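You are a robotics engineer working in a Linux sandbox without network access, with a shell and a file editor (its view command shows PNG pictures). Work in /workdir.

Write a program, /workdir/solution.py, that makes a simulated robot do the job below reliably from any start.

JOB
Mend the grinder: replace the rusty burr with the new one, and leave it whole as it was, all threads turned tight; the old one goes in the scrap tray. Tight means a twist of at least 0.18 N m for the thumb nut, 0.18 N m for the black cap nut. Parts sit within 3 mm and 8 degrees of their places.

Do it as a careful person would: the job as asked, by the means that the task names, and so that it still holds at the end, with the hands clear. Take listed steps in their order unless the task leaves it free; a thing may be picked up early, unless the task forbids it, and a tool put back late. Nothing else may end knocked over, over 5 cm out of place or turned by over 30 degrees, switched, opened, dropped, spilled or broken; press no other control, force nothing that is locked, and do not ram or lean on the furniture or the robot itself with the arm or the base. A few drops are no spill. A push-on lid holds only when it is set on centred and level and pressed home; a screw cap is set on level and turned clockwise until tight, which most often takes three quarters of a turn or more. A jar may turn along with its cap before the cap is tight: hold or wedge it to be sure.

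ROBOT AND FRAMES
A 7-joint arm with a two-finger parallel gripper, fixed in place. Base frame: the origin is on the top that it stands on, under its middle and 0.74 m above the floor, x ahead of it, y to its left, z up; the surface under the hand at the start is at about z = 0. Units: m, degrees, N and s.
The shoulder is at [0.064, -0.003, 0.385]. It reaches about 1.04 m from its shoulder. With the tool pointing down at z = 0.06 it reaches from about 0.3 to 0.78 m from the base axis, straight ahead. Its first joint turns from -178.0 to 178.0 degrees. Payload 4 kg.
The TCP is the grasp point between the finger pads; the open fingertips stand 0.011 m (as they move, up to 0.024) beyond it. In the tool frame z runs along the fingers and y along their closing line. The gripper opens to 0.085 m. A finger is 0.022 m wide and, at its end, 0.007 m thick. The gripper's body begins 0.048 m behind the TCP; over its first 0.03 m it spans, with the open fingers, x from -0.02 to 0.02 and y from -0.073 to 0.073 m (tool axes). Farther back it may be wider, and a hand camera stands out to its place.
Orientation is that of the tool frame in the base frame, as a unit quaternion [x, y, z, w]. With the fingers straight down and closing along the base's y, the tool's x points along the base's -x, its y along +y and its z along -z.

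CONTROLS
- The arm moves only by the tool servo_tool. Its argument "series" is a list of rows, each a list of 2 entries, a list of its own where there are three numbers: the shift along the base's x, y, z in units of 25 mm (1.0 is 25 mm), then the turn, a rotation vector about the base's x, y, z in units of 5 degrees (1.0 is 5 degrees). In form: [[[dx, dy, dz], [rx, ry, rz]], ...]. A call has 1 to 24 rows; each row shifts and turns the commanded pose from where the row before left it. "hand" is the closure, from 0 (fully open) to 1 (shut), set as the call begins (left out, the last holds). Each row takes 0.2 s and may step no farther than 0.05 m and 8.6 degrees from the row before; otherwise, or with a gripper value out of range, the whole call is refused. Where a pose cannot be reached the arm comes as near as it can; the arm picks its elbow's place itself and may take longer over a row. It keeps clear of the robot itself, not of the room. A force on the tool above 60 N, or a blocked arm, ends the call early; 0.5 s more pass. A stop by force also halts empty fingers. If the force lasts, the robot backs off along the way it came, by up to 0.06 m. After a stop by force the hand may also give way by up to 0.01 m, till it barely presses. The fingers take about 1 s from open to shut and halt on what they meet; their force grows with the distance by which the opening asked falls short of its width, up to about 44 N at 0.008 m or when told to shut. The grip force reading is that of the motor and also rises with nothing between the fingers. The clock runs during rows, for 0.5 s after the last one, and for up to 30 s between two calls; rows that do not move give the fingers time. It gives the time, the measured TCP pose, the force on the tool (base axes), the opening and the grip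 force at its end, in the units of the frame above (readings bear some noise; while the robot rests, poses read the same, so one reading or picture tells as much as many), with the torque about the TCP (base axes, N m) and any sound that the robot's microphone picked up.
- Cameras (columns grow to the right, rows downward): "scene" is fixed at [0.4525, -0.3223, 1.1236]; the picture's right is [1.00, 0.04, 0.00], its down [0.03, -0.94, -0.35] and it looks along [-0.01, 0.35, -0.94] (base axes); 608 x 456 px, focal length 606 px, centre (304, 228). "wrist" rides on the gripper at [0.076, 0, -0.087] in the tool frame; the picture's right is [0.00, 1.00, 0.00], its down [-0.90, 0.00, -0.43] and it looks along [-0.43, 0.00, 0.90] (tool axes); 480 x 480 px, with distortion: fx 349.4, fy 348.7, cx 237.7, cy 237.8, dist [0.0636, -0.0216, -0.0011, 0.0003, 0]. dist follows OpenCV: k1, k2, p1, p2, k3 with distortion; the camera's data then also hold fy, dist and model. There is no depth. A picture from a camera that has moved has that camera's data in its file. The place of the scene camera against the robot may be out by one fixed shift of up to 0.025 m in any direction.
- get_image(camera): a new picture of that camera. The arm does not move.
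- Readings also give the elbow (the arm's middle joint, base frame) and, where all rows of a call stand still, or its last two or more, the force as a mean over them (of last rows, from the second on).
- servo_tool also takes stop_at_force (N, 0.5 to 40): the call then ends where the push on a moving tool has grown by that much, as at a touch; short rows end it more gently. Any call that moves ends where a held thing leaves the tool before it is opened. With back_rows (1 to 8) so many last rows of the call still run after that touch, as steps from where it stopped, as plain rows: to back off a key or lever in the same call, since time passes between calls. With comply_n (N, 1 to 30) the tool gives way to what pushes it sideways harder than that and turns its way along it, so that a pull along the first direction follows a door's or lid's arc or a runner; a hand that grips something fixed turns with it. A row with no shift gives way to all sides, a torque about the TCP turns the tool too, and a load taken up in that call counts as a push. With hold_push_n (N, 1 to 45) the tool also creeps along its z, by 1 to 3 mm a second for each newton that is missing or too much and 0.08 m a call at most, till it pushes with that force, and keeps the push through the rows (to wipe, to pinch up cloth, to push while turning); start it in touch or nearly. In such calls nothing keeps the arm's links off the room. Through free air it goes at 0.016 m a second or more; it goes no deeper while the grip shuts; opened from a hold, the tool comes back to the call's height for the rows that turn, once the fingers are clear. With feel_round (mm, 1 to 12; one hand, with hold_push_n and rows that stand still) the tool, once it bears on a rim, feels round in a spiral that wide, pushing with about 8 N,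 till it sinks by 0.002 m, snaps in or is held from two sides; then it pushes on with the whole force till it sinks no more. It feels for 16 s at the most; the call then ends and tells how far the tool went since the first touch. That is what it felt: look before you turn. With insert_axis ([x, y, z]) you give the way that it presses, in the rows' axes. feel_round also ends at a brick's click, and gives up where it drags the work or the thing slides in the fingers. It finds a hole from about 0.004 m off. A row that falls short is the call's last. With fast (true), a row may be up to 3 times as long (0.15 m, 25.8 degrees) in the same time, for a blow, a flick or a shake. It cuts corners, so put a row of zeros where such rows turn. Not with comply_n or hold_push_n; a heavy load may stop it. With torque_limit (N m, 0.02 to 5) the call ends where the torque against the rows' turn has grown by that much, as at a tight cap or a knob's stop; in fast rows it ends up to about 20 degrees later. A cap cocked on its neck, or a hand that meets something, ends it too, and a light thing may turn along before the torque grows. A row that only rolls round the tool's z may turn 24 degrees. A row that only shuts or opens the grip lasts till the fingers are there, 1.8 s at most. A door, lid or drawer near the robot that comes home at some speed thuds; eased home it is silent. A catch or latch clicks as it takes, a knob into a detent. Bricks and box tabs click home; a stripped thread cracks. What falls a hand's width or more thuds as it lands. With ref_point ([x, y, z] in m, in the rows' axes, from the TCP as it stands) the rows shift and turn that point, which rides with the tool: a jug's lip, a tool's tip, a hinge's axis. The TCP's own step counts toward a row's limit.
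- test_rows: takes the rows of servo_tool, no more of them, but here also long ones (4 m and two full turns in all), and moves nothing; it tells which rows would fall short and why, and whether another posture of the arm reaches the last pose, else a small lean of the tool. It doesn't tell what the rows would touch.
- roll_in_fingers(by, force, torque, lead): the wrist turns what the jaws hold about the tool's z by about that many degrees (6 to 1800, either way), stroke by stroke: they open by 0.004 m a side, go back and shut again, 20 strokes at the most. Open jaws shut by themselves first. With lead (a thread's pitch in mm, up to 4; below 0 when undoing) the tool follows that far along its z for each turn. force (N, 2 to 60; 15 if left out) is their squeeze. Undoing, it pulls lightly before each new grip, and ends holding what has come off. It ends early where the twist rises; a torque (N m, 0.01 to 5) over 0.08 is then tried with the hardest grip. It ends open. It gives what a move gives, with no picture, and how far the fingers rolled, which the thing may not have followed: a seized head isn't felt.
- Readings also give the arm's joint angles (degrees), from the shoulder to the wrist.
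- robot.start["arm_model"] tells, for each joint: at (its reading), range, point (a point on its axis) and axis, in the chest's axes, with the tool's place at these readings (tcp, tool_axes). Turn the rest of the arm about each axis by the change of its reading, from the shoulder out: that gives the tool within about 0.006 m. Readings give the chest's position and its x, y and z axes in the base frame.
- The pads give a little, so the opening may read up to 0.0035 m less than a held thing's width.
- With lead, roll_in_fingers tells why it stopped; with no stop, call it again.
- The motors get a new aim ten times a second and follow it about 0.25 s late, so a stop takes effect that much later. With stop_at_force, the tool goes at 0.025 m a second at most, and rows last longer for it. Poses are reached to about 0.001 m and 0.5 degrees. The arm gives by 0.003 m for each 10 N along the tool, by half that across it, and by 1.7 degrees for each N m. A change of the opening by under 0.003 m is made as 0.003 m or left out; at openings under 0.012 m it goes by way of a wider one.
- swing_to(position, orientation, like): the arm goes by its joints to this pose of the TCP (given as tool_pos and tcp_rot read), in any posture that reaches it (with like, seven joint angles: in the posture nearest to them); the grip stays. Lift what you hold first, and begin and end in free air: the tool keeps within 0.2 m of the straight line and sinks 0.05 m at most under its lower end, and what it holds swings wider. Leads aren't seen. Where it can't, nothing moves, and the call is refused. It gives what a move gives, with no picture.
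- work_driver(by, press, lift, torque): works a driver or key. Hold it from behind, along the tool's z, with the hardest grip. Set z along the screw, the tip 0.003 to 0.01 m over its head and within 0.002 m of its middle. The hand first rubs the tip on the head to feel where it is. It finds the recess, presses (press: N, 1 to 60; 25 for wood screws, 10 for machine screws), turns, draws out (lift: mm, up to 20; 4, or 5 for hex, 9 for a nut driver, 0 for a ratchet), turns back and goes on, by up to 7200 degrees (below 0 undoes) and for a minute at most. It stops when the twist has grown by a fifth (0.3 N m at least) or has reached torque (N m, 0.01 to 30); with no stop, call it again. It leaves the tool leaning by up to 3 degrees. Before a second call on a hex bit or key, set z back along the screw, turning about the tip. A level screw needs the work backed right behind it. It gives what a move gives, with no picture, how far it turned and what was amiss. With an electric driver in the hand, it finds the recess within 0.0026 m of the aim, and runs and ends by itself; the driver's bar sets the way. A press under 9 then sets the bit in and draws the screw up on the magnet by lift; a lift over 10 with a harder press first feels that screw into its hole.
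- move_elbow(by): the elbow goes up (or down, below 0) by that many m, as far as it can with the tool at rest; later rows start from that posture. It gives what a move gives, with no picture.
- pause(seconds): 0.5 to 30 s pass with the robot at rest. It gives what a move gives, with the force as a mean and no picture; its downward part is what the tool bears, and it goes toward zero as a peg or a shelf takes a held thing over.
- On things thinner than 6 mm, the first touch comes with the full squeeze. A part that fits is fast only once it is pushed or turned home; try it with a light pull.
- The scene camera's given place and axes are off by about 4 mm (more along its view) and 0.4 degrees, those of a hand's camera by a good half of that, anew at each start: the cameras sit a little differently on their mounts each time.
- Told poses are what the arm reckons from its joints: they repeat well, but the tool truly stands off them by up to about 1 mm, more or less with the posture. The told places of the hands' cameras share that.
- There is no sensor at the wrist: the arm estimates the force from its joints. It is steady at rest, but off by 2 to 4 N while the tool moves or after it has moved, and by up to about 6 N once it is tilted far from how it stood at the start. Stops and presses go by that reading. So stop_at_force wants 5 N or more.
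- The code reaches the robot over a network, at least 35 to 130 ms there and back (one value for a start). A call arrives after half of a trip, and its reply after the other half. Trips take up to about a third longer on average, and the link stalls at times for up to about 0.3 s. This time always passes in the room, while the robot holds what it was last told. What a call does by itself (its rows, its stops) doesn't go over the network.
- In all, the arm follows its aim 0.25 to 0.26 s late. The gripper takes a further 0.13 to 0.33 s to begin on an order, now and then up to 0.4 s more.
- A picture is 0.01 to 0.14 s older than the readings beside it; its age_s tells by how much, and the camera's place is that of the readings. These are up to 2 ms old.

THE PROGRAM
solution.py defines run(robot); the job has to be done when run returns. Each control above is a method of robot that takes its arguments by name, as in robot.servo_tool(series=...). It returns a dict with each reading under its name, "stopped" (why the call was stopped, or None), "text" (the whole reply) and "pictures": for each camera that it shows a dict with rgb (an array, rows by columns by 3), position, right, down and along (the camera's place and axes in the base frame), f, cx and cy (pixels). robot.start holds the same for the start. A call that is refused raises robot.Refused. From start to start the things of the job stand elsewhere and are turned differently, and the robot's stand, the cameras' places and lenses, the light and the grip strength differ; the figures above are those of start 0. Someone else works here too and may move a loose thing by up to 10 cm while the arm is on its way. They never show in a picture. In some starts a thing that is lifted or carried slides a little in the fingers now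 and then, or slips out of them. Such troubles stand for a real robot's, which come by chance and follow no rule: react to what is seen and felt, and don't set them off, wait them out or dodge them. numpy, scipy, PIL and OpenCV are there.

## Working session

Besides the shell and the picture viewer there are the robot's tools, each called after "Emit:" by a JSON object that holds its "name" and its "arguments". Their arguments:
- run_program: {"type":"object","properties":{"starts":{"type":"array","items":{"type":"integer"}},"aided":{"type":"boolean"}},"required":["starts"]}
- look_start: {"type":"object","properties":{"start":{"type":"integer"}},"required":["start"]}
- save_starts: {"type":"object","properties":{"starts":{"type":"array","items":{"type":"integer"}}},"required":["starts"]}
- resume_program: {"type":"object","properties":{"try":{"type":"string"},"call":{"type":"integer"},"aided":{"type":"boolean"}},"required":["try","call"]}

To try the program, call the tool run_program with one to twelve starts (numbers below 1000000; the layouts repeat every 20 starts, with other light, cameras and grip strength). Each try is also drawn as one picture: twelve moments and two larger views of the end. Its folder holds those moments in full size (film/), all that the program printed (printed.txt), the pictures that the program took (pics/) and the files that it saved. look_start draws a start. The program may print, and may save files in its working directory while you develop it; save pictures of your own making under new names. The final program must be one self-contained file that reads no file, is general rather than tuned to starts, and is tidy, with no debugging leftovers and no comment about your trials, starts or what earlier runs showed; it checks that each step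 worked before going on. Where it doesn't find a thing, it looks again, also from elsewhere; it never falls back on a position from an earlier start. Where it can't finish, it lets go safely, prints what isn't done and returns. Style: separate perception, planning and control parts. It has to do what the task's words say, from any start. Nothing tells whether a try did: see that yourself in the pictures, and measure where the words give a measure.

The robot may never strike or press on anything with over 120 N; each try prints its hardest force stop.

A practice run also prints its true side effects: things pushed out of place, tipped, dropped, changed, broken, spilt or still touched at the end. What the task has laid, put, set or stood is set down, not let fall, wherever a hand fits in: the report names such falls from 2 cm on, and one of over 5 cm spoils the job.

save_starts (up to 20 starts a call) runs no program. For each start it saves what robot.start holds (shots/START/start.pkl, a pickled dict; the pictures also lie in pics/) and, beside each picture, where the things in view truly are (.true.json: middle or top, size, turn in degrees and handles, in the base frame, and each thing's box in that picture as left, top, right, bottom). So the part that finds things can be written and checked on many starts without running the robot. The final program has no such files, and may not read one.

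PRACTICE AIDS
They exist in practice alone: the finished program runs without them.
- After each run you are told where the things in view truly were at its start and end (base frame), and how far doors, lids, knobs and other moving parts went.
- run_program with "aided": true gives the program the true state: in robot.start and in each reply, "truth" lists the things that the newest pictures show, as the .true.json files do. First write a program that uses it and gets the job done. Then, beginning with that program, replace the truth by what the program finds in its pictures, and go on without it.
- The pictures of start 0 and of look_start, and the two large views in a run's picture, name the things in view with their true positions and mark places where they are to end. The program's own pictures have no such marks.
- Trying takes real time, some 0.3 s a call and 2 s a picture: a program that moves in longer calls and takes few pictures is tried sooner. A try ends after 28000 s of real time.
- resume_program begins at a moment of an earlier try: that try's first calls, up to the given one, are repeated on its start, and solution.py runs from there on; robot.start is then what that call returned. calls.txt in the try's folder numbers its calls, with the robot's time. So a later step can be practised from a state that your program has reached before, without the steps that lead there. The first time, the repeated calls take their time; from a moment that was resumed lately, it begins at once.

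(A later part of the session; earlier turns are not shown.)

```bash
        self.arm.open(max(self.arm.gap, 0.045))
        self.robot.pause(seconds=2)


class Repair:
    """The job: take the grinder apart, change the burr and put it together again."""

    def __init__(self, robot):
        self.shop = shop = Workshop(robot)
        *outer, rusty = shop.parts
        self.steps = ([('find the grinder, the tray and the new burr', shop.survey)]
                      + [(f'take off the {part.name}', partial(self.take_off, part)) for part in outer]
                      + [('put the rusty burr in the scrap tray', partial(self.scrap, rusty))]
                      + [(f'fit the {part.name}', partial(self.fit, part)) for part in [shop.new_burr] + outer[::-1]]
                      + [('check the grinder and draw the hand clear', partial(self.check, outer))])

    def run(self):
        for number, (name, step) in enumerate(self.steps):
            try:
                self._persist(name, step)
            except (Stuck, self.shop.robot.Refused) as reason:
                print(f'Stopped: {reason}. Not done: ' + '; '.join(name for name, _ in self.steps[number:]) + '.')
                self._withdraw()
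                return
        print('Done: the burr is changed, the threads are tight and the old burr is in the tray.')

    def _persist(self, name, step):
        for _ in range(MOST_TRIES):
            try:
                return step()
            except Trouble as trouble:
                print(f'Trouble while trying to {name}: {trouble}.')
                self.shop.recover()
        raise Stuck(f'could not {name}')

    def _withdraw(self):
        shop, arm = self.shop, self.shop.arm
        with contextlib.suppress(Trouble, shop.robot.Refused):
            if shop.load:
                shop.park()
        with contextlib.suppress(Trouble, shop.robot.Refused):
            if arm.loaded:
                arm.rise(-arm.height, step=0.004, force=6)
            arm.open(max(arm.gap, 0.045))
            arm.rise(max(0.0, 0.33 - arm.height), force=20)

    def take_off(self, part):
        shop = self.shop
        if shop.load is not part and part.pose is None:
            shop.find(part)
        if shop.load is part or shop.on_grinder(part):
            shop.pick(part)
            shop.park()

    def scrap(self, burr):
        shop, tray = self.shop, self.shop.tray
        if shop.load is not burr and burr.pose is None:
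            shop.find(burr)
        if shop.load is burr or not shop.in_tray(burr):
            shop.pick(burr)
            self._see_tray()
            places = tray_places(shop.terrain(), tray.pose, burr.kind.shape, shop.held, shop.grasp)
            shop.set_down(shop.first_reached(places, 'the tray')[1], TRAY_FLOOR)
        self._see_tray()
        if not shop.in_tray(burr):
            raise Trouble('it is not in the tray')

    def _see_tray(self):
        shop, tray = self.shop, self.shop.tray
        if tray.pose is not None:
            view = shop.look_from(tray.pose[:3, 3], 0.16, 0)
            with contextlib.suppress(Trouble):
                return shop.confirm(tray, view)
        shop.find(tray)

    def fit(self, part):
        shop = self.shop
        if shop.load is not part and part.pose is None:
            shop.find(part)
        if shop.seated(part) and (part.tight or not part.threaded):
            return
        shop.pick(part)
        for _ in range(3):
            if not shop.grasp.square:
                shop.park()
                shop.pick(part)
        if not shop.grasp.square:
            raise Trouble('it could not be stood upright')
        seated = shop.line_up(part)
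        (shop.screw_on if part.threaded else shop.slide_on)(part, seated)
        shop.let_go(shop.grinder @ part.seat)
        if not shop.seated(part):
            raise Trouble('it is not in its seat')

    def check(self, parts):
        shop = self.shop
        views = [shop.look_from(shop.grinder[:3, 3], 0.24, wrist) for wrist in (-120, 0, 120)]
        shop.travel(viewpoint(shop.grinder[:3, 3], 0.33, 0), gap=FULL_GAP)
        for part in parts:
            shop.note(part, shop.finder(part).refine(views, shop.grinder @ part.seat, ON_POST).pose)
            if not shop.seated(part) or (part.threaded and not part.tight):
                raise Stuck(f'the {part.name} is not tight in its seat')


def run(robot):
    Repair(robot).run()
E
python3 - <<'E'
s=open('/workdir/src/a_geometry.py').read()
s=s.replace("import math\nfrom dataclasses import dataclass\nfrom functools import lru_cache\n","import contextlib\nimport itertools\nimport math\nfrom dataclasses import dataclass\nfrom functools import lru_cache, partial\n")
s=s.replace('''        self.sharp = samples[:, 12] > 0
''','''        self.sharp = samples[:, 12] > 0
        self.bulk = np.vstack([self.points[::2] * [share, share, 1] for share in (1, 0.66, 0.33, 0.05)])
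''')
open('/workdir/src/a_geometry.py','w').write(s)
s=open('/workdir/src/b_things.py').read()
s=s.replace('''

# The things. Each''','''

def hand_points(gap):
    return np.vstack([fingers(gap).points, HAND_BODY])


# The things. Each''')
s=s.replace("THREAD_PITCH = 0.001\n","THREAD_PITCH = 0.001\n")
s=s.replace('''    rolls: tuple = (0,)         # turns about its y that give the ways it can lie
''','''    rolls: tuple = (0,)         # turns about its y that give the ways it can lie

    def plainest(self, pose):
        """A plain ring is the same either way up, so it counts as upright."""
        if self.rolls == (0, 90) and tilt_of(pose) > 90:
            return pose @ shift(*2 * self.shape.centre) @ turn(y=180)
        return pose
''')
s=s.replace("    pose: np.ndarray = None     # where it stands; None while it is held or not known\n","    pose: np.ndarray = None     # where it stands; None while it is held or not known\n    tight: bool = False         # whether the hand has turned it tight\n")
open('/workdir/src/b_things.py','w').write(s)
s=open('/workdir/src/d_planning.py').read()
s=s.replace("PITCHES = (-38","STROKE = 300\nPITCHES = (-38")
open('/workdir/src/d_planning.py','w').write(s)
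s=open('/workdir/src/e_control.py').read()
s=s.replace('''class Trouble(Exception):''','''MOST_TRIES, MOST_STROKES = 8, 12
PULL = 0.003        # a nut that follows a pull this long is not on its thread
TIGHT = 0.3         # N m


class Trouble(Exception):''')
open('/workdir/src/e_control.py','w').write(s)
s=open('/workdir/src/c_perception.py').read()
s=s.replace('''CROOKED = (0.004, 0.004, 0.004, 10, 10, 10)
''','''CROOKED = (0.004, 0.004, 0.004, 10, 10, 10)
ON_POST = (0.0007, 0.0007, 0.004, 3, 3, 6)
JUST_GRIPPED = (0.002, 0.002, 0.0004, 1.5, 1.5, 8)
IN_FINGERS = (0.0005, 0.0005, 0.002, 1, 2, 1)
''')
s=s.replace('''    def balance_on(self, points):''','''    def add_to_hand(self, shape, held):
        self.hand.append((shape, self.tool @ held))
        self.move_camera(self.pose)

    def balance_on(self, points):''')
a=s.index('def fit_pose('); b=s.index('def slide(')
s=s[:a]+'''def fit_pose(shape, views, pose, spread, scenery, axes):
    """Refine a pose; `spread` is how far it may be off along and about `axes`.

    Blur and shade make things look a little larger or smaller, so the size is fitted too.
    """
    rest, middle = inverse(axes) @ pose, shift(*shape.centre)

    def to_camera(x, view):
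        swell = middle @ np.diag([1 + x[6]] * 3 + [1]) @ inverse(middle)
        return inverse(view.pose) @ axes @ nudge(x) @ rest @ swell

    spread = (*spread, 0.0004 / np.abs(shape.corners - shape.centre).max())
    change, score = fit_edges(shape, views, to_camera, spread, (6, 4, 3, 2, 2), scenery)
    return Match(axes @ nudge(change) @ rest, score)


'''+s[b:]
s=s.replace('''    def refine(self, views, pose, spread):
        match = fit_pose(self.kind.shape, views, pose, spread, self.scenery)
''','''    def follow(self, views, pose, spread, axes):
        """Fit a thing that may have slid along the z of `axes` or swung about their y."""
        match = self.refine(views, pose, spread, axes)
        if match.score > self.kind.sure + 0.12:
            return match
        moved = best(self.refine(views, axes @ shift(z=slid) @ turn(y=swung) @ inverse(axes) @ pose, spread, axes)
                     for slid in (-0.008, -0.004, 0, 0.004, 0.008) for swung in range(-24, 25, 6))
        return moved if moved.score > match.score + 0.06 else match

    def refine(self, views, pose, spread, axes=None):
        axes = shift(*apply(pose, self.kind.shape.centre)) if axes is None else axes
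        match = fit_pose(self.kind.shape, views, pose, spread, self.scenery, axes)
''')
open('/workdir/src/c_perception.py','w').write(s)
E
cat src/*.py > /tmp/sol.py && python3 -c "
exec(open('/tmp/sol.py').read()); print('ok',len(HOPPER.shape.bulk),len(hand_points(0.04)))"; wc -l /tmp/sol.py
```

```text
ok 3052 836
1559 /tmp/sol.py
```

```bash
cd /workdir; wc -l src/*.py; cat src/a_geometry.py src/b_things.py
```

```text
  160 src/a_geometry.py
  156 src/b_things.py
  404 src/c_perception.py
  218 src/d_planning.py
  621 src/e_control.py
 1559 total
"""Replace the rusty burr of a hand grinder.

The file has four parts: geometry (shapes of the things and of the hand), perception
(finding those shapes in pictures), planning (grasps, parking places and paths) and
control (arm motions and the steps of the job). Lengths are in m and angles in degrees;
a pose is a 4 x 4 matrix in the base frame.
"""
import contextlib
import itertools
import math
from dataclasses import dataclass
from functools import lru_cache, partial

import cv2
import numpy as np
from scipy import ndimage
from scipy.spatial import ConvexHull
from scipy.spatial.transform import Rotation


# ======================================================================================
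# Geometry
# ======================================================================================

UP = np.array([0.0, 0.0, 1.0])


def unit(vector):
    return vector / np.maximum(np.linalg.norm(vector, axis=-1, keepdims=True), 1e-12)


def wrap(angle, period=360.0):
    return (angle + period / 2) % period - period / 2


def shift(x=0.0, y=0.0, z=0.0):
    pose = np.eye(4)
    pose[:3, 3] = x, y, z
    return pose


def turn(x=0.0, y=0.0, z=0.0):
    """Pose of a rotation vector."""
    pose = np.eye(4)
    pose[:3, :3] = Rotation.from_rotvec([x, y, z], degrees=True).as_matrix()
    return pose


def inverse(pose):
    return np.linalg.inv(pose)


def apply(pose, points):
    return np.asarray(points, float) @ pose[:3, :3].T + pose[:3, 3]


def placed_at(pose, position):
    """The same orientation at another position."""
    pose = pose.copy()
    pose[:3, 3] = position
    return pose


def yaw_of(pose):
    return math.degrees(math.atan2(-pose[0, 1], pose[1, 1]))


def tilt_of(pose):
    return math.degrees(math.acos(np.clip(pose[2, 2], -1, 1)))


def turn_between(start, end):
    """Rotation vector, in base axes, that takes one orientation to another."""
    return Rotation.from_matrix(end[:3, :3] @ start[:3, :3].T).as_rotvec(degrees=True)


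def circle(radius, z, x=0.0, y=0.0, sides=32):
    angles = np.arange(sides) * 2 * np.pi / sides
    return np.column_stack([x + radius * np.cos(angles), y + radius * np.sin(angles), np.full(sides, z)])


def rectangle(half_x, half_y, z, x=0.0, y=0.0):
    return np.array([[x + i * half_x, y + j * half_y, z] for i, j in ((1, 1), (-1, 1), (-1, -1), (1, -1))])


class Solid:
    """A convex body."""

    def __init__(self, *corners):
        self.corners = np.vstack(corners)
        self.hull = ConvexHull(self.corners)
        self.planes = np.unique(self.hull.equations.round(7), axis=0)

    def edges(self):
        """Each edge as its two ends and the normals of the two faces that meet there."""
        normals = self.hull.equations[:, :3]
        for i, (face, neighbours) in enumerate(zip(self.hull.simplices, self.hull.neighbors)):
            for k, j in enumerate(neighbours):
                if j > i and normals[i] @ normals[j] < 0.9999:
                    yield (*self.corners[np.delete(face, k)], normals[i], normals[j])

    def contains(self, points, skin=0.0003):
        return (points @ self.planes[:, :3].T + self.planes[:, 3]).max(axis=1) < -skin

    def hides(self, points, eye, skin=0.0003):
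        """Whether the body lies between each point and the eye."""
        outside = points @ self.planes[:, :3].T + self.planes[:, 3] + skin
        rate = (eye - points) @ self.planes[:, :3].T
        crossing = -outside / np.where(np.abs(rate) < 1e-12, 1e-12, rate)
        enter = np.where(rate < 0, crossing, 0.0).max(axis=1)
        leave = np.where(rate >= 0, crossing, 1.0).min(axis=1)
        return np.maximum(enter, 0.0) < leave


def box(half_x, half_y, bottom, top, x=0.0, y=0.0):
    return Solid(rectangle(half_x, half_y, bottom, x, y), rectangle(half_x, half_y, top, x, y))


def lathe(*profile, x=0.0, y=0.0):
    """A round body from (radius, height) pairs."""
    return Solid(*(circle(radius, z, x, y) for radius, z in profile))


class Shape:
    """Convex solids and flat loops (holes, rims), with points sampled along all their edges.

    A loop runs anticlockwise when seen from the side on which it is visible.
    """

    def __init__(self, solids, loops=(), spacing=0.002):
        self.solids, self.loops = solids, loops
        self.corners = np.vstack([solid.corners for solid in solids])
        self.centre = (self.corners.min(axis=0) + self.corners.max(axis=0)) / 2
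        edges = [(*edge, False) for solid in solids for edge in solid.edges()]
        for loop in loops:
            normal = unit(np.cross(loop[1] - loop[0], loop[2] - loop[1]))
            edges += [(a, b, normal, normal, True) for a, b in zip(loop, np.roll(loop, 1, axis=0))]
        samples = []
        for a, b, left, right, drawn in edges:
            length = np.linalg.norm(b - a)
            count = max(1, round(length / spacing))
            for step in (np.arange(count) + 0.5) / count:
                samples.append([*(a + step * (b - a)), *(b - a) / count, *left, *right, drawn or left @ right < 0.5])
        samples = np.array(samples)
        samples = samples[~np.any([solid.contains(samples[:, :3]) for solid in solids], axis=0)]
        self.points, self.spans, self.left, self.right = np.split(samples[:, :12], 4, axis=1)
        self.sharp = samples[:, 12] > 0
        self.bulk = np.vstack([self.points[::2] * [share, share, 1] for share in (1, 0.66, 0.33, 0.05)])

    def hides(self, points, eye):
        return np.any([solid.hides(points, eye) for solid in self.solids], axis=0)

    def visible_edges(self, eye):
        """Sample points that an eye sees as outline or crease, with the stretch each stands for."""
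        sight = unit(eye - self.points)
        left, right = (sight * self.left).sum(axis=1), (sight * self.right).sum(axis=1)
        shown = ((left > 0) != (right > 0)) | (self.sharp & (np.minimum(left, right) > 0.1))
        points, spans = self.points[shown], self.spans[shown]
        seen = ~self.hides(points, eye)
        return points[seen], spans[seen]


# The hand. Its camera stands out on the tool's +x side, which is called its heading.

ARM_AXIS = np.array([0.06, 0.0])
FULL_GAP = 0.0852
CAMERA_MOUNT = shift(0.0758, 0.0, -0.0865) @ turn(y=-25.53) @ turn(z=90)


def tool_pose(position, heading, pitch=0.0):
    """Fingers down and the camera towards `heading`; a positive pitch lifts the camera."""
    return shift(*position) @ turn(z=heading) @ turn(y=-pitch) @ turn(x=180)


def heading_of(tool):
    return math.degrees(math.atan2(tool[0, 1], -tool[1, 1]))


def bearing_of(point):
    return math.degrees(math.atan2(point[1] - ARM_AXIS[1], point[0] - ARM_AXIS[0]))


def radius_of(point):
    return np.linalg.norm(np.asarray(point)[..., :2] - ARM_AXIS, axis=-1)


def wrist_angle(tool):
    """About where the last joint stands in this pose; it turns 175 degrees either way."""
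    return wrap(heading_of(tool) - bearing_of(tool[:3, 3]))


@lru_cache(maxsize=None)
def finger_shape(gap_mm):
    half = gap_mm / 2000
    tip = 0.0245 - 0.0135 * (2 * half / FULL_GAP) ** 2.6
    solids = []
    for side in (1, -1):
        back = side * (half + 0.009)
        solids += [
            box(0.011, 0.0035, tip - 0.038, tip, y=side * (half + 0.0035)),
            Solid(rectangle(0.008, 0.003, tip - 0.010, y=back), rectangle(0.0135, 0.008, tip - 0.040, y=back)),
            Solid(rectangle(0.015, 0.008, tip - 0.042, y=back), rectangle(0.0195, 0.008, -0.062, y=side * 0.016)),
            Solid(rectangle(0.0135, 0.008, tip - 0.045, y=side * (half + 0.02)),
                  rectangle(0.0135, 0.012, -0.05, y=side * (0.052 + 0.2 * half)))]
    return Shape(solids, spacing=0.005)


def fingers(gap):
    return finger_shape(max(0, round(gap * 1000)))


HAND_BODY = np.vstack([Shape([box(0.02, 0.05, -0.078, -0.048), box(0.035, 0.025, -0.125, -0.075, x=0.066)],
                             spacing=0.01).points]
                      + [circle(0.04 if z > -0.14 else 0.05, z, sides=20) for z in np.arange(-0.08, -0.36, -0.02)])


def hand_points(gap):
    return np.vstack([fingers(gap).points, HAND_BODY])


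# The things. Each has its origin under its axis, at its foot; the grinder's x runs through its
# two studs and its crank points along +y.

STUD_X = 0.085
BOARD_HALF, BOARD_TOP = np.array([0.112, 0.062]), 0.07
STUD_TOP, SPINDLE_TOP = 0.087, 0.166
THREAD_PITCH = 0.001
TRAY_FLOOR = 0.004

GRINDER = Shape([box(0.119, 0.07, 0.0, 0.01), box(0.105, 0.055, 0.01, 0.063), box(*BOARD_HALF, 0.063, BOARD_TOP),
                 box(0.005, 0.009, 0.03, 0.04, y=-0.064),
                 box(0.004, 0.004, BOARD_TOP, 0.156), lathe((0.003, 0.156), (0.003, SPINDLE_TOP))]
                + [lathe((0.003, BOARD_TOP), (0.003, STUD_TOP), x=x) for x in (-STUD_X, STUD_X)], spacing=0.003)


@dataclass(eq=False)
class Kind:
    """What a thing looks like, how it can lie and how it is held."""
    shape: Shape
    colour: str
    symmetry: float             # the turn about its axis after which it looks the same; 0 if round
    fill: float = 0.8           # the share of its outline that shows this colour
    sure: float = 0.33          # the score from which a fit is believed
    grip: float = 0.0           # height of the TCP over its foot when it is held upright
    width: float = 0.0          # between the fingers
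    slack: float = 0.016        # how much wider than that the fingers open
    headings: tuple = tuple(range(0, 360, 15))      # of the hand against the thing, the best first
    handle: tuple = (0, 0, 0)   # where it is taken when it has fallen over
    rolls: tuple = (0,)         # turns about its y that give the ways it can lie

    def plainest(self, pose):
        """A plain ring is the same either way up, so it counts as upright."""
        if self.rolls == (0, 90) and tilt_of(pose) > 90:
            return pose @ shift(*2 * self.shape.centre) @ turn(y=180)
        return pose


def through_hole(loop, height):
    return [loop + height * UP, loop[::-1]]


BURR_SHAPE = Shape([lathe((0.019, 0.0), (0.0215, 0.004), (0.011, 0.024)), lathe((0.012, 0.018), (0.012, 0.036))],
                   through_hole(rectangle(0.0044, 0.0044, 0.0), 0.036))
NEW_BURR, RUSTY_BURR = (Kind(BURR_SHAPE, colour, 90, fill, 0.28, grip=0.05, width=0.024, handle=(0, 0, 0.029), rolls=(0, 106, 180))
                        for colour, fill in (('steel', 0.35), ('rust', 0.7)))
HOPPER = Kind(Shape([box(0.1, 0.029, 0.0, 0.006), lathe((0.025, 0.006), (0.025, 0.024)),
                     lathe((0.025, 0.024), (0.042, 0.0515)), lathe((0.0133, 0.0515), (0.0133, 0.06))],
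                    [circle(0.039, 0.0515), rectangle(0.039, 0.0075, 0.053), circle(0.006, 0.06, sides=16)]
                    + [circle(0.004, 0.006, x=x, sides=12) for x in (-STUD_X, STUD_X)], spacing=0.003),
              'red', 180, fill=0.6, grip=0.07, width=0.026, slack=0.008, headings=(0, 180))
THUMB_NUT = Kind(Shape([lathe((0.0075, 0.0), (0.0075, 0.008)), lathe((0.0133, 0.008), (0.0133, 0.022))],
                       through_hole(circle(0.0034, 0.0, sides=12), 0.022)),
                 'yellow', 0, grip=0.034, width=0.026, slack=0.012, handle=(0, 0, 0.015), rolls=(0, 90, 180))
COLLAR = Kind(Shape([lathe((0.017, 0.0), (0.017, 0.014))], through_hole(circle(0.0076, 0.0, sides=16), 0.014)),
              'black', 0, grip=0.0265, width=0.034, handle=(0, 0, 0.007), rolls=(0, 90))
CRANK = Kind(Shape([box(0.012, 0.012, 0.0, 0.012), box(0.0075, 0.043, 0.0, 0.01, y=0.055),
                    lathe((0.0065, 0.01), (0.012, 0.0255), (0.012, 0.0405), (0.0058, 0.048), y=0.088)],
                   through_hole(rectangle(0.0045, 0.0045, 0.0), 0.012)),
             'steel', 360, fill=0.5, grip=0.026, width=0.024, headings=(-90, 90), handle=(0, 0.088, 0.033), rolls=(0, 84, -84))
CAP_NUT = Kind(Shape([lathe((0.013, 0.0), (0.013, 0.015), (0.0113, 0.0193), (0.0065, 0.0214), (0.001, 0.022))],
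                     [circle(0.0034, 0.0, sides=12)[::-1]]),
               'black', 0, grip=0.028, width=0.026, slack=0.012, handle=(0, 0, 0.01), rolls=(0, 90, 180))
TRAY = Kind(Shape([box(0.065, 0.05, 0.0, TRAY_FLOOR)]
                  + [box(0.0015, 0.05, 0.0, 0.03, x=x) for x in (-0.0635, 0.0635)]
                  + [box(0.065, 0.0015, 0.0, 0.03, y=y) for y in (-0.0485, 0.0485)], spacing=0.004), 'blue', 180)

# The colours that each body may be taken for.
LOOKS = {GRINDER: ('rust',), BURR_SHAPE: ('steel', 'rust'), HOPPER.shape: ('rust',), THUMB_NUT.shape: ('yellow', 'rust'),
         COLLAR.shape: ('black', 'steel'), CRANK.shape: ('steel',), CAP_NUT.shape: ('black', 'steel'),
         TRAY.shape: ()}


@dataclass(eq=False)
class Thing:
    name: str
    kind: Kind
    seat: np.ndarray = None     # its place in the grinder's frame
    threaded: bool = False
    pose: np.ndarray = None     # where it stands; None while it is held or not known
    tight: bool = False         # whether the hand has turned it tight


def grinder_parts():
    """The parts of the whole grinder, in the order in which they come off."""
    return [Thing('cap nut', CAP_NUT, shift(z=0.156), threaded=True),
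            Thing('crank', CRANK, shift(z=0.144)),
            Thing('collar', COLLAR, shift(z=0.13)),
            Thing('left thumb nut', THUMB_NUT, shift(-STUD_X, 0.0, 0.076), threaded=True),
            Thing('right thumb nut', THUMB_NUT, shift(STUD_X, 0.0, 0.076), threaded=True),
            Thing('hopper', HOPPER, shift(z=BOARD_TOP)),
            Thing('rusty burr', RUSTY_BURR, shift(z=BOARD_TOP))]


def resting(shape, pose, level):
    """The pose raised or lowered till the shape stands on this level."""
    return shift(z=level - apply(pose, shape.corners)[:, 2].min()) @ pose
```

```bash
cd /workdir; cat src/c_perception.py
```

```text
# ======================================================================================
# Perception
# ======================================================================================

# How far a pose may be off before a fit: along and about x, y and z.
ON_LEVEL = (0.004, 0.004, 0.0005, 1, 1, 15)
CROOKED = (0.004, 0.004, 0.004, 10, 10, 10)
ON_POST = (0.0007, 0.0007, 0.004, 3, 3, 6)
JUST_GRIPPED = (0.002, 0.002, 0.0004, 1.5, 1.5, 8)
IN_FINGERS = (0.0005, 0.0005, 0.002, 1, 2, 1)


class View:
    """A picture with its camera. `gap` is the finger gap if the hand's camera took it."""

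    def __init__(self, picture, tint=None, gap=None):
        rgb = picture['rgb'].astype(np.float32)
        self.size = np.array(rgb.shape[1::-1])
        self.focal = np.array([picture['f'], picture.get('fy', picture['f'])])
        self.middle = np.array([picture['cx'], picture['cy']])
        self.distortion = np.array(picture.get('dist', np.zeros(5)), float)
        axes = np.column_stack([picture['right'], picture['down'], picture['along']])
        self.pose = shift(*picture['position']) @ turn(*Rotation.from_matrix(axes).as_rotvec(degrees=True))
        self.tool = None if gap is None else self.pose @ inverse(CAMERA_MOUNT)
        self.hand = [] if gap is None else [(fingers(gap), self.tool)]
        self.light = cv2.GaussianBlur((rgb / 255) ** 2.2, (0, 0), 0.7)
        logs = np.log(cv2.GaussianBlur(rgb, (0, 0), 1.0) + 8)
        across, down = (cv2.Sobel(logs, cv2.CV_32F, *order) / 8 for order in ((1, 0), (0, 1)))
        self.slopes = np.dstack([(a * b).mean(axis=2) for a, b in ((across, across), (across, down), (down, down))])
        self.chroma, self.level = logs[..., [0, 2]] - logs[..., [1]], logs.max(axis=2)
        if tint is None:
            tint = np.median(self.chroma[self.level > np.percentile(self.level, 60)], axis=0)
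        self._balance(tint)
        self.move_camera(self.pose)

    def move_camera(self, pose):
        self.pose = pose
        self.hand_mask = self.silhouette(self.hand, grow=8)

    def add_to_hand(self, shape, held):
        self.hand.append((shape, self.tool @ held))
        self.move_camera(self.pose)

    def balance_on(self, points):
        """Take the table's colour from these points, most of which show it."""
        pixels = np.round(self.project(points)).astype(int).clip(0, self.size - 1)
        self._balance(np.median(self.chroma[pixels[:, 1], pixels[:, 0]], axis=0))

    def _balance(self, tint):
        """Colours are log ratios against the table, which cancels the camera's cast and exposure."""
        plain = self.level > np.percentile(self.level, 80)
        for tolerance in (0.08, 0.05, 0.03):
            alike = (np.linalg.norm(self.chroma - tint, axis=2) < tolerance) & (self.level > np.median(self.level) - 0.3)
            if alike.mean() > 0.05:
                plain, tint = alike, np.median(self.chroma[alike], axis=0)
        self.tint = tint
        red, blue = np.moveaxis(self.chroma - tint, 2, 0)
        bright = self.level - np.median(self.level[plain])
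        warmth = np.clip((red - blue) / 2, 0, np.clip(-0.25 * bright, 0, 0.07))
        table = (np.hypot(red - warmth, blue + warmth) < 0.055) & (bright > -0.6)
        # Steel mirrors the table, so it also shows by its flutes and edges. The crank's knob is tan.
        rough = cv2.morphologyEx(bright, cv2.MORPH_GRADIENT, disc(2)) > 0.16
        steel = opened((rough | ~table) & (red < 0.2) & (np.abs(blue - 0.1) < 0.35), 2)
        steel = opened(ndimage.binary_fill_holes(~opened(~steel, 3)), 4)
        self.masks = {'table': table,
                      'steel': steel,
                      'yellow': (blue < -0.35) & (red < 0.4),
                      'red': (red > 0.42) & (blue > 0.0),
                      'rust': (red > 0.2) & (red - blue > 0.25) & (blue > -0.35),
                      'blue': (blue > 0.45) & (red < -0.15),
                      'black': (bright < -0.55) & (red < 0.12) & (blue > 0.04) & (blue < 0.5)}

    def mask(self, colour):
        return self.masks[colour] & ~self.hand_mask

    def pixels(self, points):
        """Pixels of points in the camera's frame."""
        x, y = (points[:, :2] / np.maximum(points[:, 2:], 0.005)).T
        k1, k2, p1, p2, k3 = self.distortion
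        r = np.minimum(x * x + y * y, 1.5)
        gain = 1 + r * (k1 + r * (k2 + r * k3))
        bent = [x * gain + 2 * p1 * x * y + p2 * (r + 2 * x * x), y * gain + p1 * (r + 2 * y * y) + 2 * p2 * x * y]
        return np.column_stack(bent) * self.focal + self.middle

    def project(self, points):
        return self.pixels(apply(inverse(self.pose), points))

    def lookup(self, mask, points):
        """The mask's value at each point; False outside the picture."""
        pixels = np.round(self.project(points)).astype(int)
        inside = ((pixels >= 0) & (pixels < self.size)).all(axis=1)
        pixels[~inside] = 0
        return inside & mask[pixels[:, 1], pixels[:, 0]]

    def on_level(self, pixel, level):
        """The point at that height which a pixel shows."""
        ideal = cv2.undistortPoints(((pixel - self.middle) / self.focal).reshape(1, 1, 2), np.eye(3), self.distortion)
        ray = self.pose[:3, :3] @ np.append(ideal, 1.0)
        return self.pose[:3, 3] + ray * (level - self.pose[2, 3]) / min(ray[2], -1e-3)

    def silhouette(self, bodies, grow=0):
        mask = np.zeros(self.size[::-1], np.uint8)
        for shape, pose in bodies:
            to_camera = inverse(self.pose) @ pose
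            for solid in shape.solids:
                corners = apply(to_camera, solid.corners)
                if corners[:, 2].min() > 0.0:
                    outline = cv2.convexHull(np.round(self.pixels(corners).clip(-4000, 4000) * 4).astype(np.int32))
                    cv2.fillConvexPoly(mask, outline, 1, shift=2)
        return grown(mask, grow)

    def edge_support(self, shape, pose, offsets):
        """How much of the shape's edges would lie on the picture's, for each offset of its position."""
        points, spans = shape.visible_edges(apply(inverse(pose), self.pose[:3, 3]))
        every = slice(None, None, len(points) // 120 + 1)
        pixels = self.project(apply(pose, points[every]))
        along = self.project(apply(pose, points[every] + spans[every])) - pixels
        x, y = unit(along).T
        centre = apply(pose, [shape.centre])
        moved = (pixels + (self.project(centre + offsets) - self.project(centre))[:, None]).astype(np.float32)
        slopes = cv2.remap(self.slopes * ~self.hand_mask[..., None], moved[..., 0], moved[..., 1], cv2.INTER_LINEAR)
        energy = np.maximum((slopes * np.column_stack([y * y, -2 * x * y, x * x])).sum(axis=2), 0)
        return energy / (energy + 0.05 ** 2) @ np.linalg.norm(along, axis=1)

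    def match_edges(self, shape, to_camera, reach, scenery):
        """Look up to `reach` pixels to either side of the shape's visible edges for edges in the picture."""
        points, spans = shape.visible_edges(inverse(to_camera)[:3, 3])
        seen = apply(to_camera, points)
        pixels = self.pixels(seen)
        keep = (seen[:, 2] > 0.02) & ((pixels > reach + 3) & (pixels < self.size - reach - 4)).all(axis=1)
        for other, pose in self.hand + scenery:
            to_other = inverse(pose) @ self.pose
            keep[keep] = ~other.hides(apply(to_other, seen[keep]), to_other[:3, 3])
        points, pixels = points[keep], pixels[keep]
        along = self.pixels(apply(to_camera, points + spans[keep])) - pixels
        normals = unit(along)[:, ::-1] * [1, -1]
        offsets, weights = self._nearest_edges(pixels, normals, reach) if keep.any() else (np.zeros(0), np.zeros(0))
        return Edges(points, pixels + offsets[:, None] * normals, normals, weights, np.linalg.norm(along, axis=1))

    def _nearest_edges(self, pixels, normals, reach):
        steps = np.arange(-reach - 1, reach + 1.01, 0.5)
        grid = (pixels[:, None] + steps[:, None] * normals[:, None]).astype(np.float32)
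        profile = cv2.remap(self.light, grid[..., 0], grid[..., 1], cv2.INTER_LINEAR)
        slope = np.linalg.norm(profile[:, 2:] - profile[:, :-2], axis=2)
        before, here, after = slope[:, :-2], slope[:, 1:-1], slope[:, 2:]
        grey = (profile[:, 2:-2].mean(axis=2) + 1e-4) ** (1 / 2.2)
        contrast = here / (2.2 * grey ** 1.2 * (grey + 0.12))
        strength = contrast ** 2 / (contrast ** 2 + 0.08 ** 2) * ((here >= before) & (here > after))
        steps = steps[2:-2]
        best = np.arange(len(pixels)), (strength * np.exp(-0.5 * (steps / reach) ** 2)).argmax(axis=1)
        peak = (before - after)[best] / np.minimum((before - 2 * here + after)[best], -1e-9)
        return steps[best[1]] + 0.25 * peak.clip(-1, 1), strength[best]


@dataclass
class Edges:
    """Points of a shape, the picture's edges found for them, and how clear and how long those are."""
    points: np.ndarray
    pixels: np.ndarray
    normals: np.ndarray
    weights: np.ndarray
    lengths: np.ndarray


@dataclass
class Match:
    pose: np.ndarray
    score: float


def best(matches):
    return max(matches, key=lambda match: match.score, default=Match(None, 0.0))


def disc(radius):
    return cv2.getStructuringElement(cv2.MORPH_ELLIPSE, (2 * radius + 1, 2 * radius + 1))


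def opened(mask, radius):
    return cv2.morphologyEx(mask.astype(np.uint8), cv2.MORPH_OPEN, disc(radius)) > 0


def grown(mask, radius):
    return cv2.dilate(mask.astype(np.uint8), disc(radius)) > 0


def nudge(change):
    """Pose of three shifts and three turns."""
    return shift(*change[:3]) @ turn(*change[3:6])


def fit_edges(shape, views, to_camera, spread, reaches, scenery=()):
    """Find the numbers x, expected within `spread` of zero, that lay the shape on the pictures' edges.

    `to_camera(x, view)` is the shape's pose in a camera. Returns x and the share of the
    shape's visible edges that the pictures then confirm.
    """
    spread = np.array(spread, float)
    x, score = np.zeros(len(spread)), 0.0
    for reach in reaches:
        found = [view.match_edges(shape, to_camera(x * spread, view), reach, list(scenery)) for view in views]

        def misses(at):
            return np.concatenate([((view.pixels(apply(to_camera(at * spread, view), edges.points)) - edges.pixels)
                                    * edges.normals).sum(axis=1) for view, edges in zip(views, found)])

        evidence = np.concatenate([edges.weights * edges.lengths for edges in found])
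        miss, step = misses(x), np.zeros(len(x))
        slopes = np.column_stack([(misses(x + 1e-3 * axis) - miss) / 1e-3 for axis in np.eye(len(x))])
        for scale in (reach, reach / 2, reach / 4):
            weights = evidence / 2.5 / (1 + ((miss + slopes @ step) / scale) ** 2)
            step = -np.linalg.solve(slopes.T @ (weights[:, None] * slopes) + np.eye(len(x)),
                                    slopes.T @ (weights * miss) + x)
        x = x + step
        confirmed = evidence @ np.exp(-0.5 * ((miss + slopes @ step) / 0.8) ** 2)
        score = confirmed / (sum(edges.lengths.sum() for edges in found) + 30)
    return x * spread, float(score)


def fit_pose(shape, views, pose, spread, scenery, axes):
    """Refine a pose; `spread` is how far it may be off along and about `axes`.

    Blur and shade make things look a little larger or smaller, so the size is fitted too.
    """
    rest, middle = inverse(axes) @ pose, shift(*shape.centre)

    def to_camera(x, view):
        swell = middle @ np.diag([1 + x[6]] * 3 + [1]) @ inverse(middle)
        return inverse(view.pose) @ axes @ nudge(x) @ rest @ swell

    spread = (*spread, 0.0004 / np.abs(shape.corners - shape.centre).max())
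    change, score = fit_edges(shape, views, to_camera, spread, (6, 4, 3, 2, 2), scenery)
    return Match(axes @ nudge(change) @ rest, score)


def slide(shape, views, pose, reach=0.012):
    """Shift a pose sideways to where the shape's edges meet the most edges of the pictures."""
    steps = np.arange(-reach, reach + 0.0005, 0.001)
    offsets = np.stack(np.meshgrid(steps, steps, 0.0), axis=-1).reshape(-1, 3)
    return shift(*offsets[sum(view.edge_support(shape, pose, offsets) for view in views).argmax()]) @ pose


def blobs(mask, split=0):
    """Each patch of a mask with its area and middle; also the lumps of a patch that are thicker than `split`."""
    count, labels, stats, middles = cv2.connectedComponentsWithStats(mask.astype(np.uint8))
    areas = stats[:, cv2.CC_STAT_AREA]
    found = [(labels == i, areas[i], middles[i]) for i in range(1, count) if areas[i] >= 20]
    lumps = blobs(opened(mask, split)) if split else []
    return found + [lump for lump in lumps if lump[1] < 0.6 * areas[labels[lump[0]][0]]]


def spot_grinder(view):
    """Rough pose of the grinder, front and back unknown: two yellow nuts with the red hopper between."""
    nuts = [view.on_level(middle, 0.094) for _, _, middle in blobs(view.mask('yellow'))]
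    red = view.mask('red')
    plate = np.vstack([circle(0.015, 0.076, x=x) for x in (-0.056, 0.056)] + [circle(0.036, 0.115)])
    matches = [Match(None, 0.25)]
    for i, one in enumerate(nuts):
        for other in nuts[:i]:
            x, y, _ = (one + other) / 2
            misfit = abs(np.linalg.norm(one - other) / (2 * STUD_X) - 1)
            if misfit < 0.12 and 0.2 < radius_of([x, y]) < 0.9:
                pose = shift(x, y) @ turn(z=math.degrees(math.atan2(*(one - other)[1::-1])))
                matches.append(Match(pose, view.lookup(red, apply(pose, plate)).mean() - misfit))
    return best(matches).pose


def measure_grinder(views, rough, parts):
    """Fit the whole grinder and the mounting error of the hand's camera to pictures from several sides."""
    solids = GRINDER.solids + [Solid(apply(part.seat, solid.corners))
                               for part in parts for solid in part.kind.shape.solids]
    whole = Shape(solids, [apply(part.seat, loop) for part in parts for loop in part.kind.shape.loops], spacing=0.003)
    spread = [0.005, 0.005, 0.001, 0, 0, 2] + [0.003, 0.003, 0.003, 0.3, 0.3, 0.3]
    fits = []
    for start in (rough, rough @ turn(z=180)):
        x, score = fit_edges(whole, views, lambda x, view: inverse(view.pose @ nudge(x[6:])) @ start @ nudge(x),
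                             spread, (10, 8, 6, 4, 3, 2, 2))
        fits.append((Match(start @ nudge(x), score), nudge(x[6:])))
    return max(fits, key=lambda fit: fit[0].score)


class Finder:
    """Looks for one kind of thing among the bodies whose places are known."""

    def __init__(self, kind, grinder, scenery):
        self.kind, self.grinder, self.scenery = kind, grinder, scenery
        self._patches = lru_cache(maxsize=None)(self._unexplained)

    def _unexplained(self, view):
        """Pixels of the thing's colour that no known body accounts for."""
        alike = [(shape, pose) for shape, pose in self.scenery if self.kind.colour in LOOKS[shape]]
        return opened(view.mask(self.kind.colour) & ~view.silhouette(alike, grow=4), 1)

    def sightings(self, view):
        """For each patch of the right colour and size on the table or the grinder, the poses that would give it."""
        hidden = view.silhouette(self.scenery, grow=3) | view.hand_mask
        ground = view.mask('table') | hidden
        found = []
        for patch, area, middle in blobs(self._patches(view), split=7):
            if ground[grown(patch, 8) & ~grown(patch, 4)].mean() > 0.4:
                found.append(self._explain(view, patch, area, middle, hidden))
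        return sorted(filter(None, found), key=lambda matches: -matches[0].score)

    def _levels(self, view, pixel):
        """Heights of the surfaces that a thing seen at this pixel may be standing on."""
        def local(level):
            return apply(inverse(self.grinder), view.on_level(pixel, level + self.kind.shape.centre[2]))[:2]

        levels = [] if (np.abs(local(0.0)) < BOARD_HALF).all() else [0.0]
        levels += [level for level in (BOARD_TOP, 0.076, 0.085) if (np.abs(local(level)) < BOARD_HALF).all()]
        reach = 0.02 + np.linalg.norm(self.kind.shape.centre[:2])
        return levels + [level for level in (0.1, 0.115, 0.13, 0.144, 0.156, 0.165)
                         if np.linalg.norm(local(level)) < reach]

    def _explain(self, view, patch, area, middle, hidden):
        shape, matches = self.kind.shape, []
        step = 6 if np.ptp(shape.corners, axis=0).max() > 0.1 else 22.5
        for level in self._levels(view, middle):
            for roll in self.kind.rolls:
                period = 360 if roll % 180 else self.kind.symmetry
                tries = []
                for yaw in np.arange(0, max(period, 1), step):
                    pose = resting(shape, turn(z=yaw) @ turn(y=roll), level)
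                    match = self._lay_over(view, pose, patch, area, middle, hidden)
                    if match is None:
                        break
                    tries.append(match)
                matches += sorted(tries, key=lambda match: -match.score)[:2 if step < 10 else 4]
        return sorted((match for match in matches if match.score > 0.35 * self.kind.fill), key=lambda match: -match.score)

    def _lay_over(self, view, pose, patch, area, middle, hidden):
        """Slide the pose under a patch and score the overlap; None if their sizes differ too much."""
        centre = apply(pose, self.kind.shape.centre)
        target = view.on_level(middle, centre[2])
        pose = shift(*(target - centre)) @ pose
        for last in (False, True):
            outline = view.silhouette([(self.kind.shape, pose)]) & (patch | ~hidden)
            moments = cv2.moments(outline.astype(np.uint8), True)
            if not 0.25 * area < moments['m00'] < 3 * area / self.kind.fill:
                return None
            if last:
                shared = np.count_nonzero(outline & patch)
                return Match(pose, shared / (area + moments['m00'] - shared))
            drawn = np.array([moments['m10'], moments['m01']]) / moments['m00']
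            pose = shift(*(target - view.on_level(drawn, centre[2]))) @ pose

    def candidates(self, view):
        """Places worth a closer look, the likeliest first."""
        fits = [best(self.track([view], match.pose) for match in matches[:3]) for matches in self.sightings(view)]
        return sorted(fits, key=lambda match: -match.score)

    def identify(self, views, guess):
        """The best explanation of what close pictures show near a guessed pose."""
        shape = self.kind.shape
        near = apply(guess, shape.centre)
        poses = [match.pose for view in views for matches in self.sightings(view) for match in matches
                 if np.linalg.norm((apply(match.pose, shape.centre) - near)[:2]) < 0.05]
        poses.append(slide(shape, views, guess, reach=0.03))
        fits = sorted((self.track(views, pose) for pose in poses), key=lambda match: -match.score)
        if not 0.1 < fits[0].score < self.kind.sure + 0.08:
            return fits[0]
        chance = np.random.default_rng(0)
        crooked = []
        for i in range(60):
            pose = fits[i % min(len(fits), 4)].pose
            centre, foot = apply(pose, shape.centre), apply(pose, shape.corners)[:, 2].min()
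            axes = placed_at(pose, centre)
            reach = np.minimum(30, np.degrees(0.015 / np.abs(shape.corners - shape.centre).max(axis=0)[[1, 0]]))
            pose = axes @ turn(*chance.uniform(-reach, reach)) @ inverse(axes) @ pose
            pose = resting(shape, pose, foot + chance.choice([0, 0, 0.01, 0.02]))
            crooked.append(self.refine(views, slide(shape, views, pose), CROOKED))
        crooked = best(self.refine(views, match.pose, CROOKED)
                       for match in sorted(crooked, key=lambda match: -match.score)[:5])
        return crooked if crooked.score > fits[0].score + 0.06 else fits[0]

    def track(self, views, pose):
        """Fit a thing that lies as the pose says, but maybe a little to one side."""
        return self.refine(views, slide(self.kind.shape, views, pose), ON_LEVEL)

    def follow(self, views, pose, spread, axes):
        """Fit a thing that may have slid along the z of `axes` or swung about their y."""
        match = self.refine(views, pose, spread, axes)
        if match.score > self.kind.sure + 0.12:
            return match
        moved = best(self.refine(views, axes @ shift(z=slid) @ turn(y=swung) @ inverse(axes) @ pose, spread, axes)
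                     for slid in (-0.008, -0.004, 0, 0.004, 0.008) for swung in range(-24, 25, 6))
        return moved if moved.score > match.score + 0.06 else match

    def refine(self, views, pose, spread, axes=None):
        axes = shift(*apply(pose, self.kind.shape.centre)) if axes is None else axes
        match = fit_pose(self.kind.shape, views, pose, spread, self.scenery, axes)
        return Match(match.pose, match.score * self._colour_agreement(views, match.pose))

    def _colour_agreement(self, views, pose):
        """1 if the thing's colour fills its outline and ends there, else less."""
        shared = either = 0
        for view in views:
            outline = view.silhouette([(self.kind.shape, pose)])
            colour = view.mask(self.kind.colour)
            shared += np.count_nonzero(outline & colour)
            either += np.count_nonzero((outline & ~view.hand_mask) | (self._patches(view) & grown(outline, 8)))
        return min(1.0, shared / (either + 1) / self.kind.fill)
```

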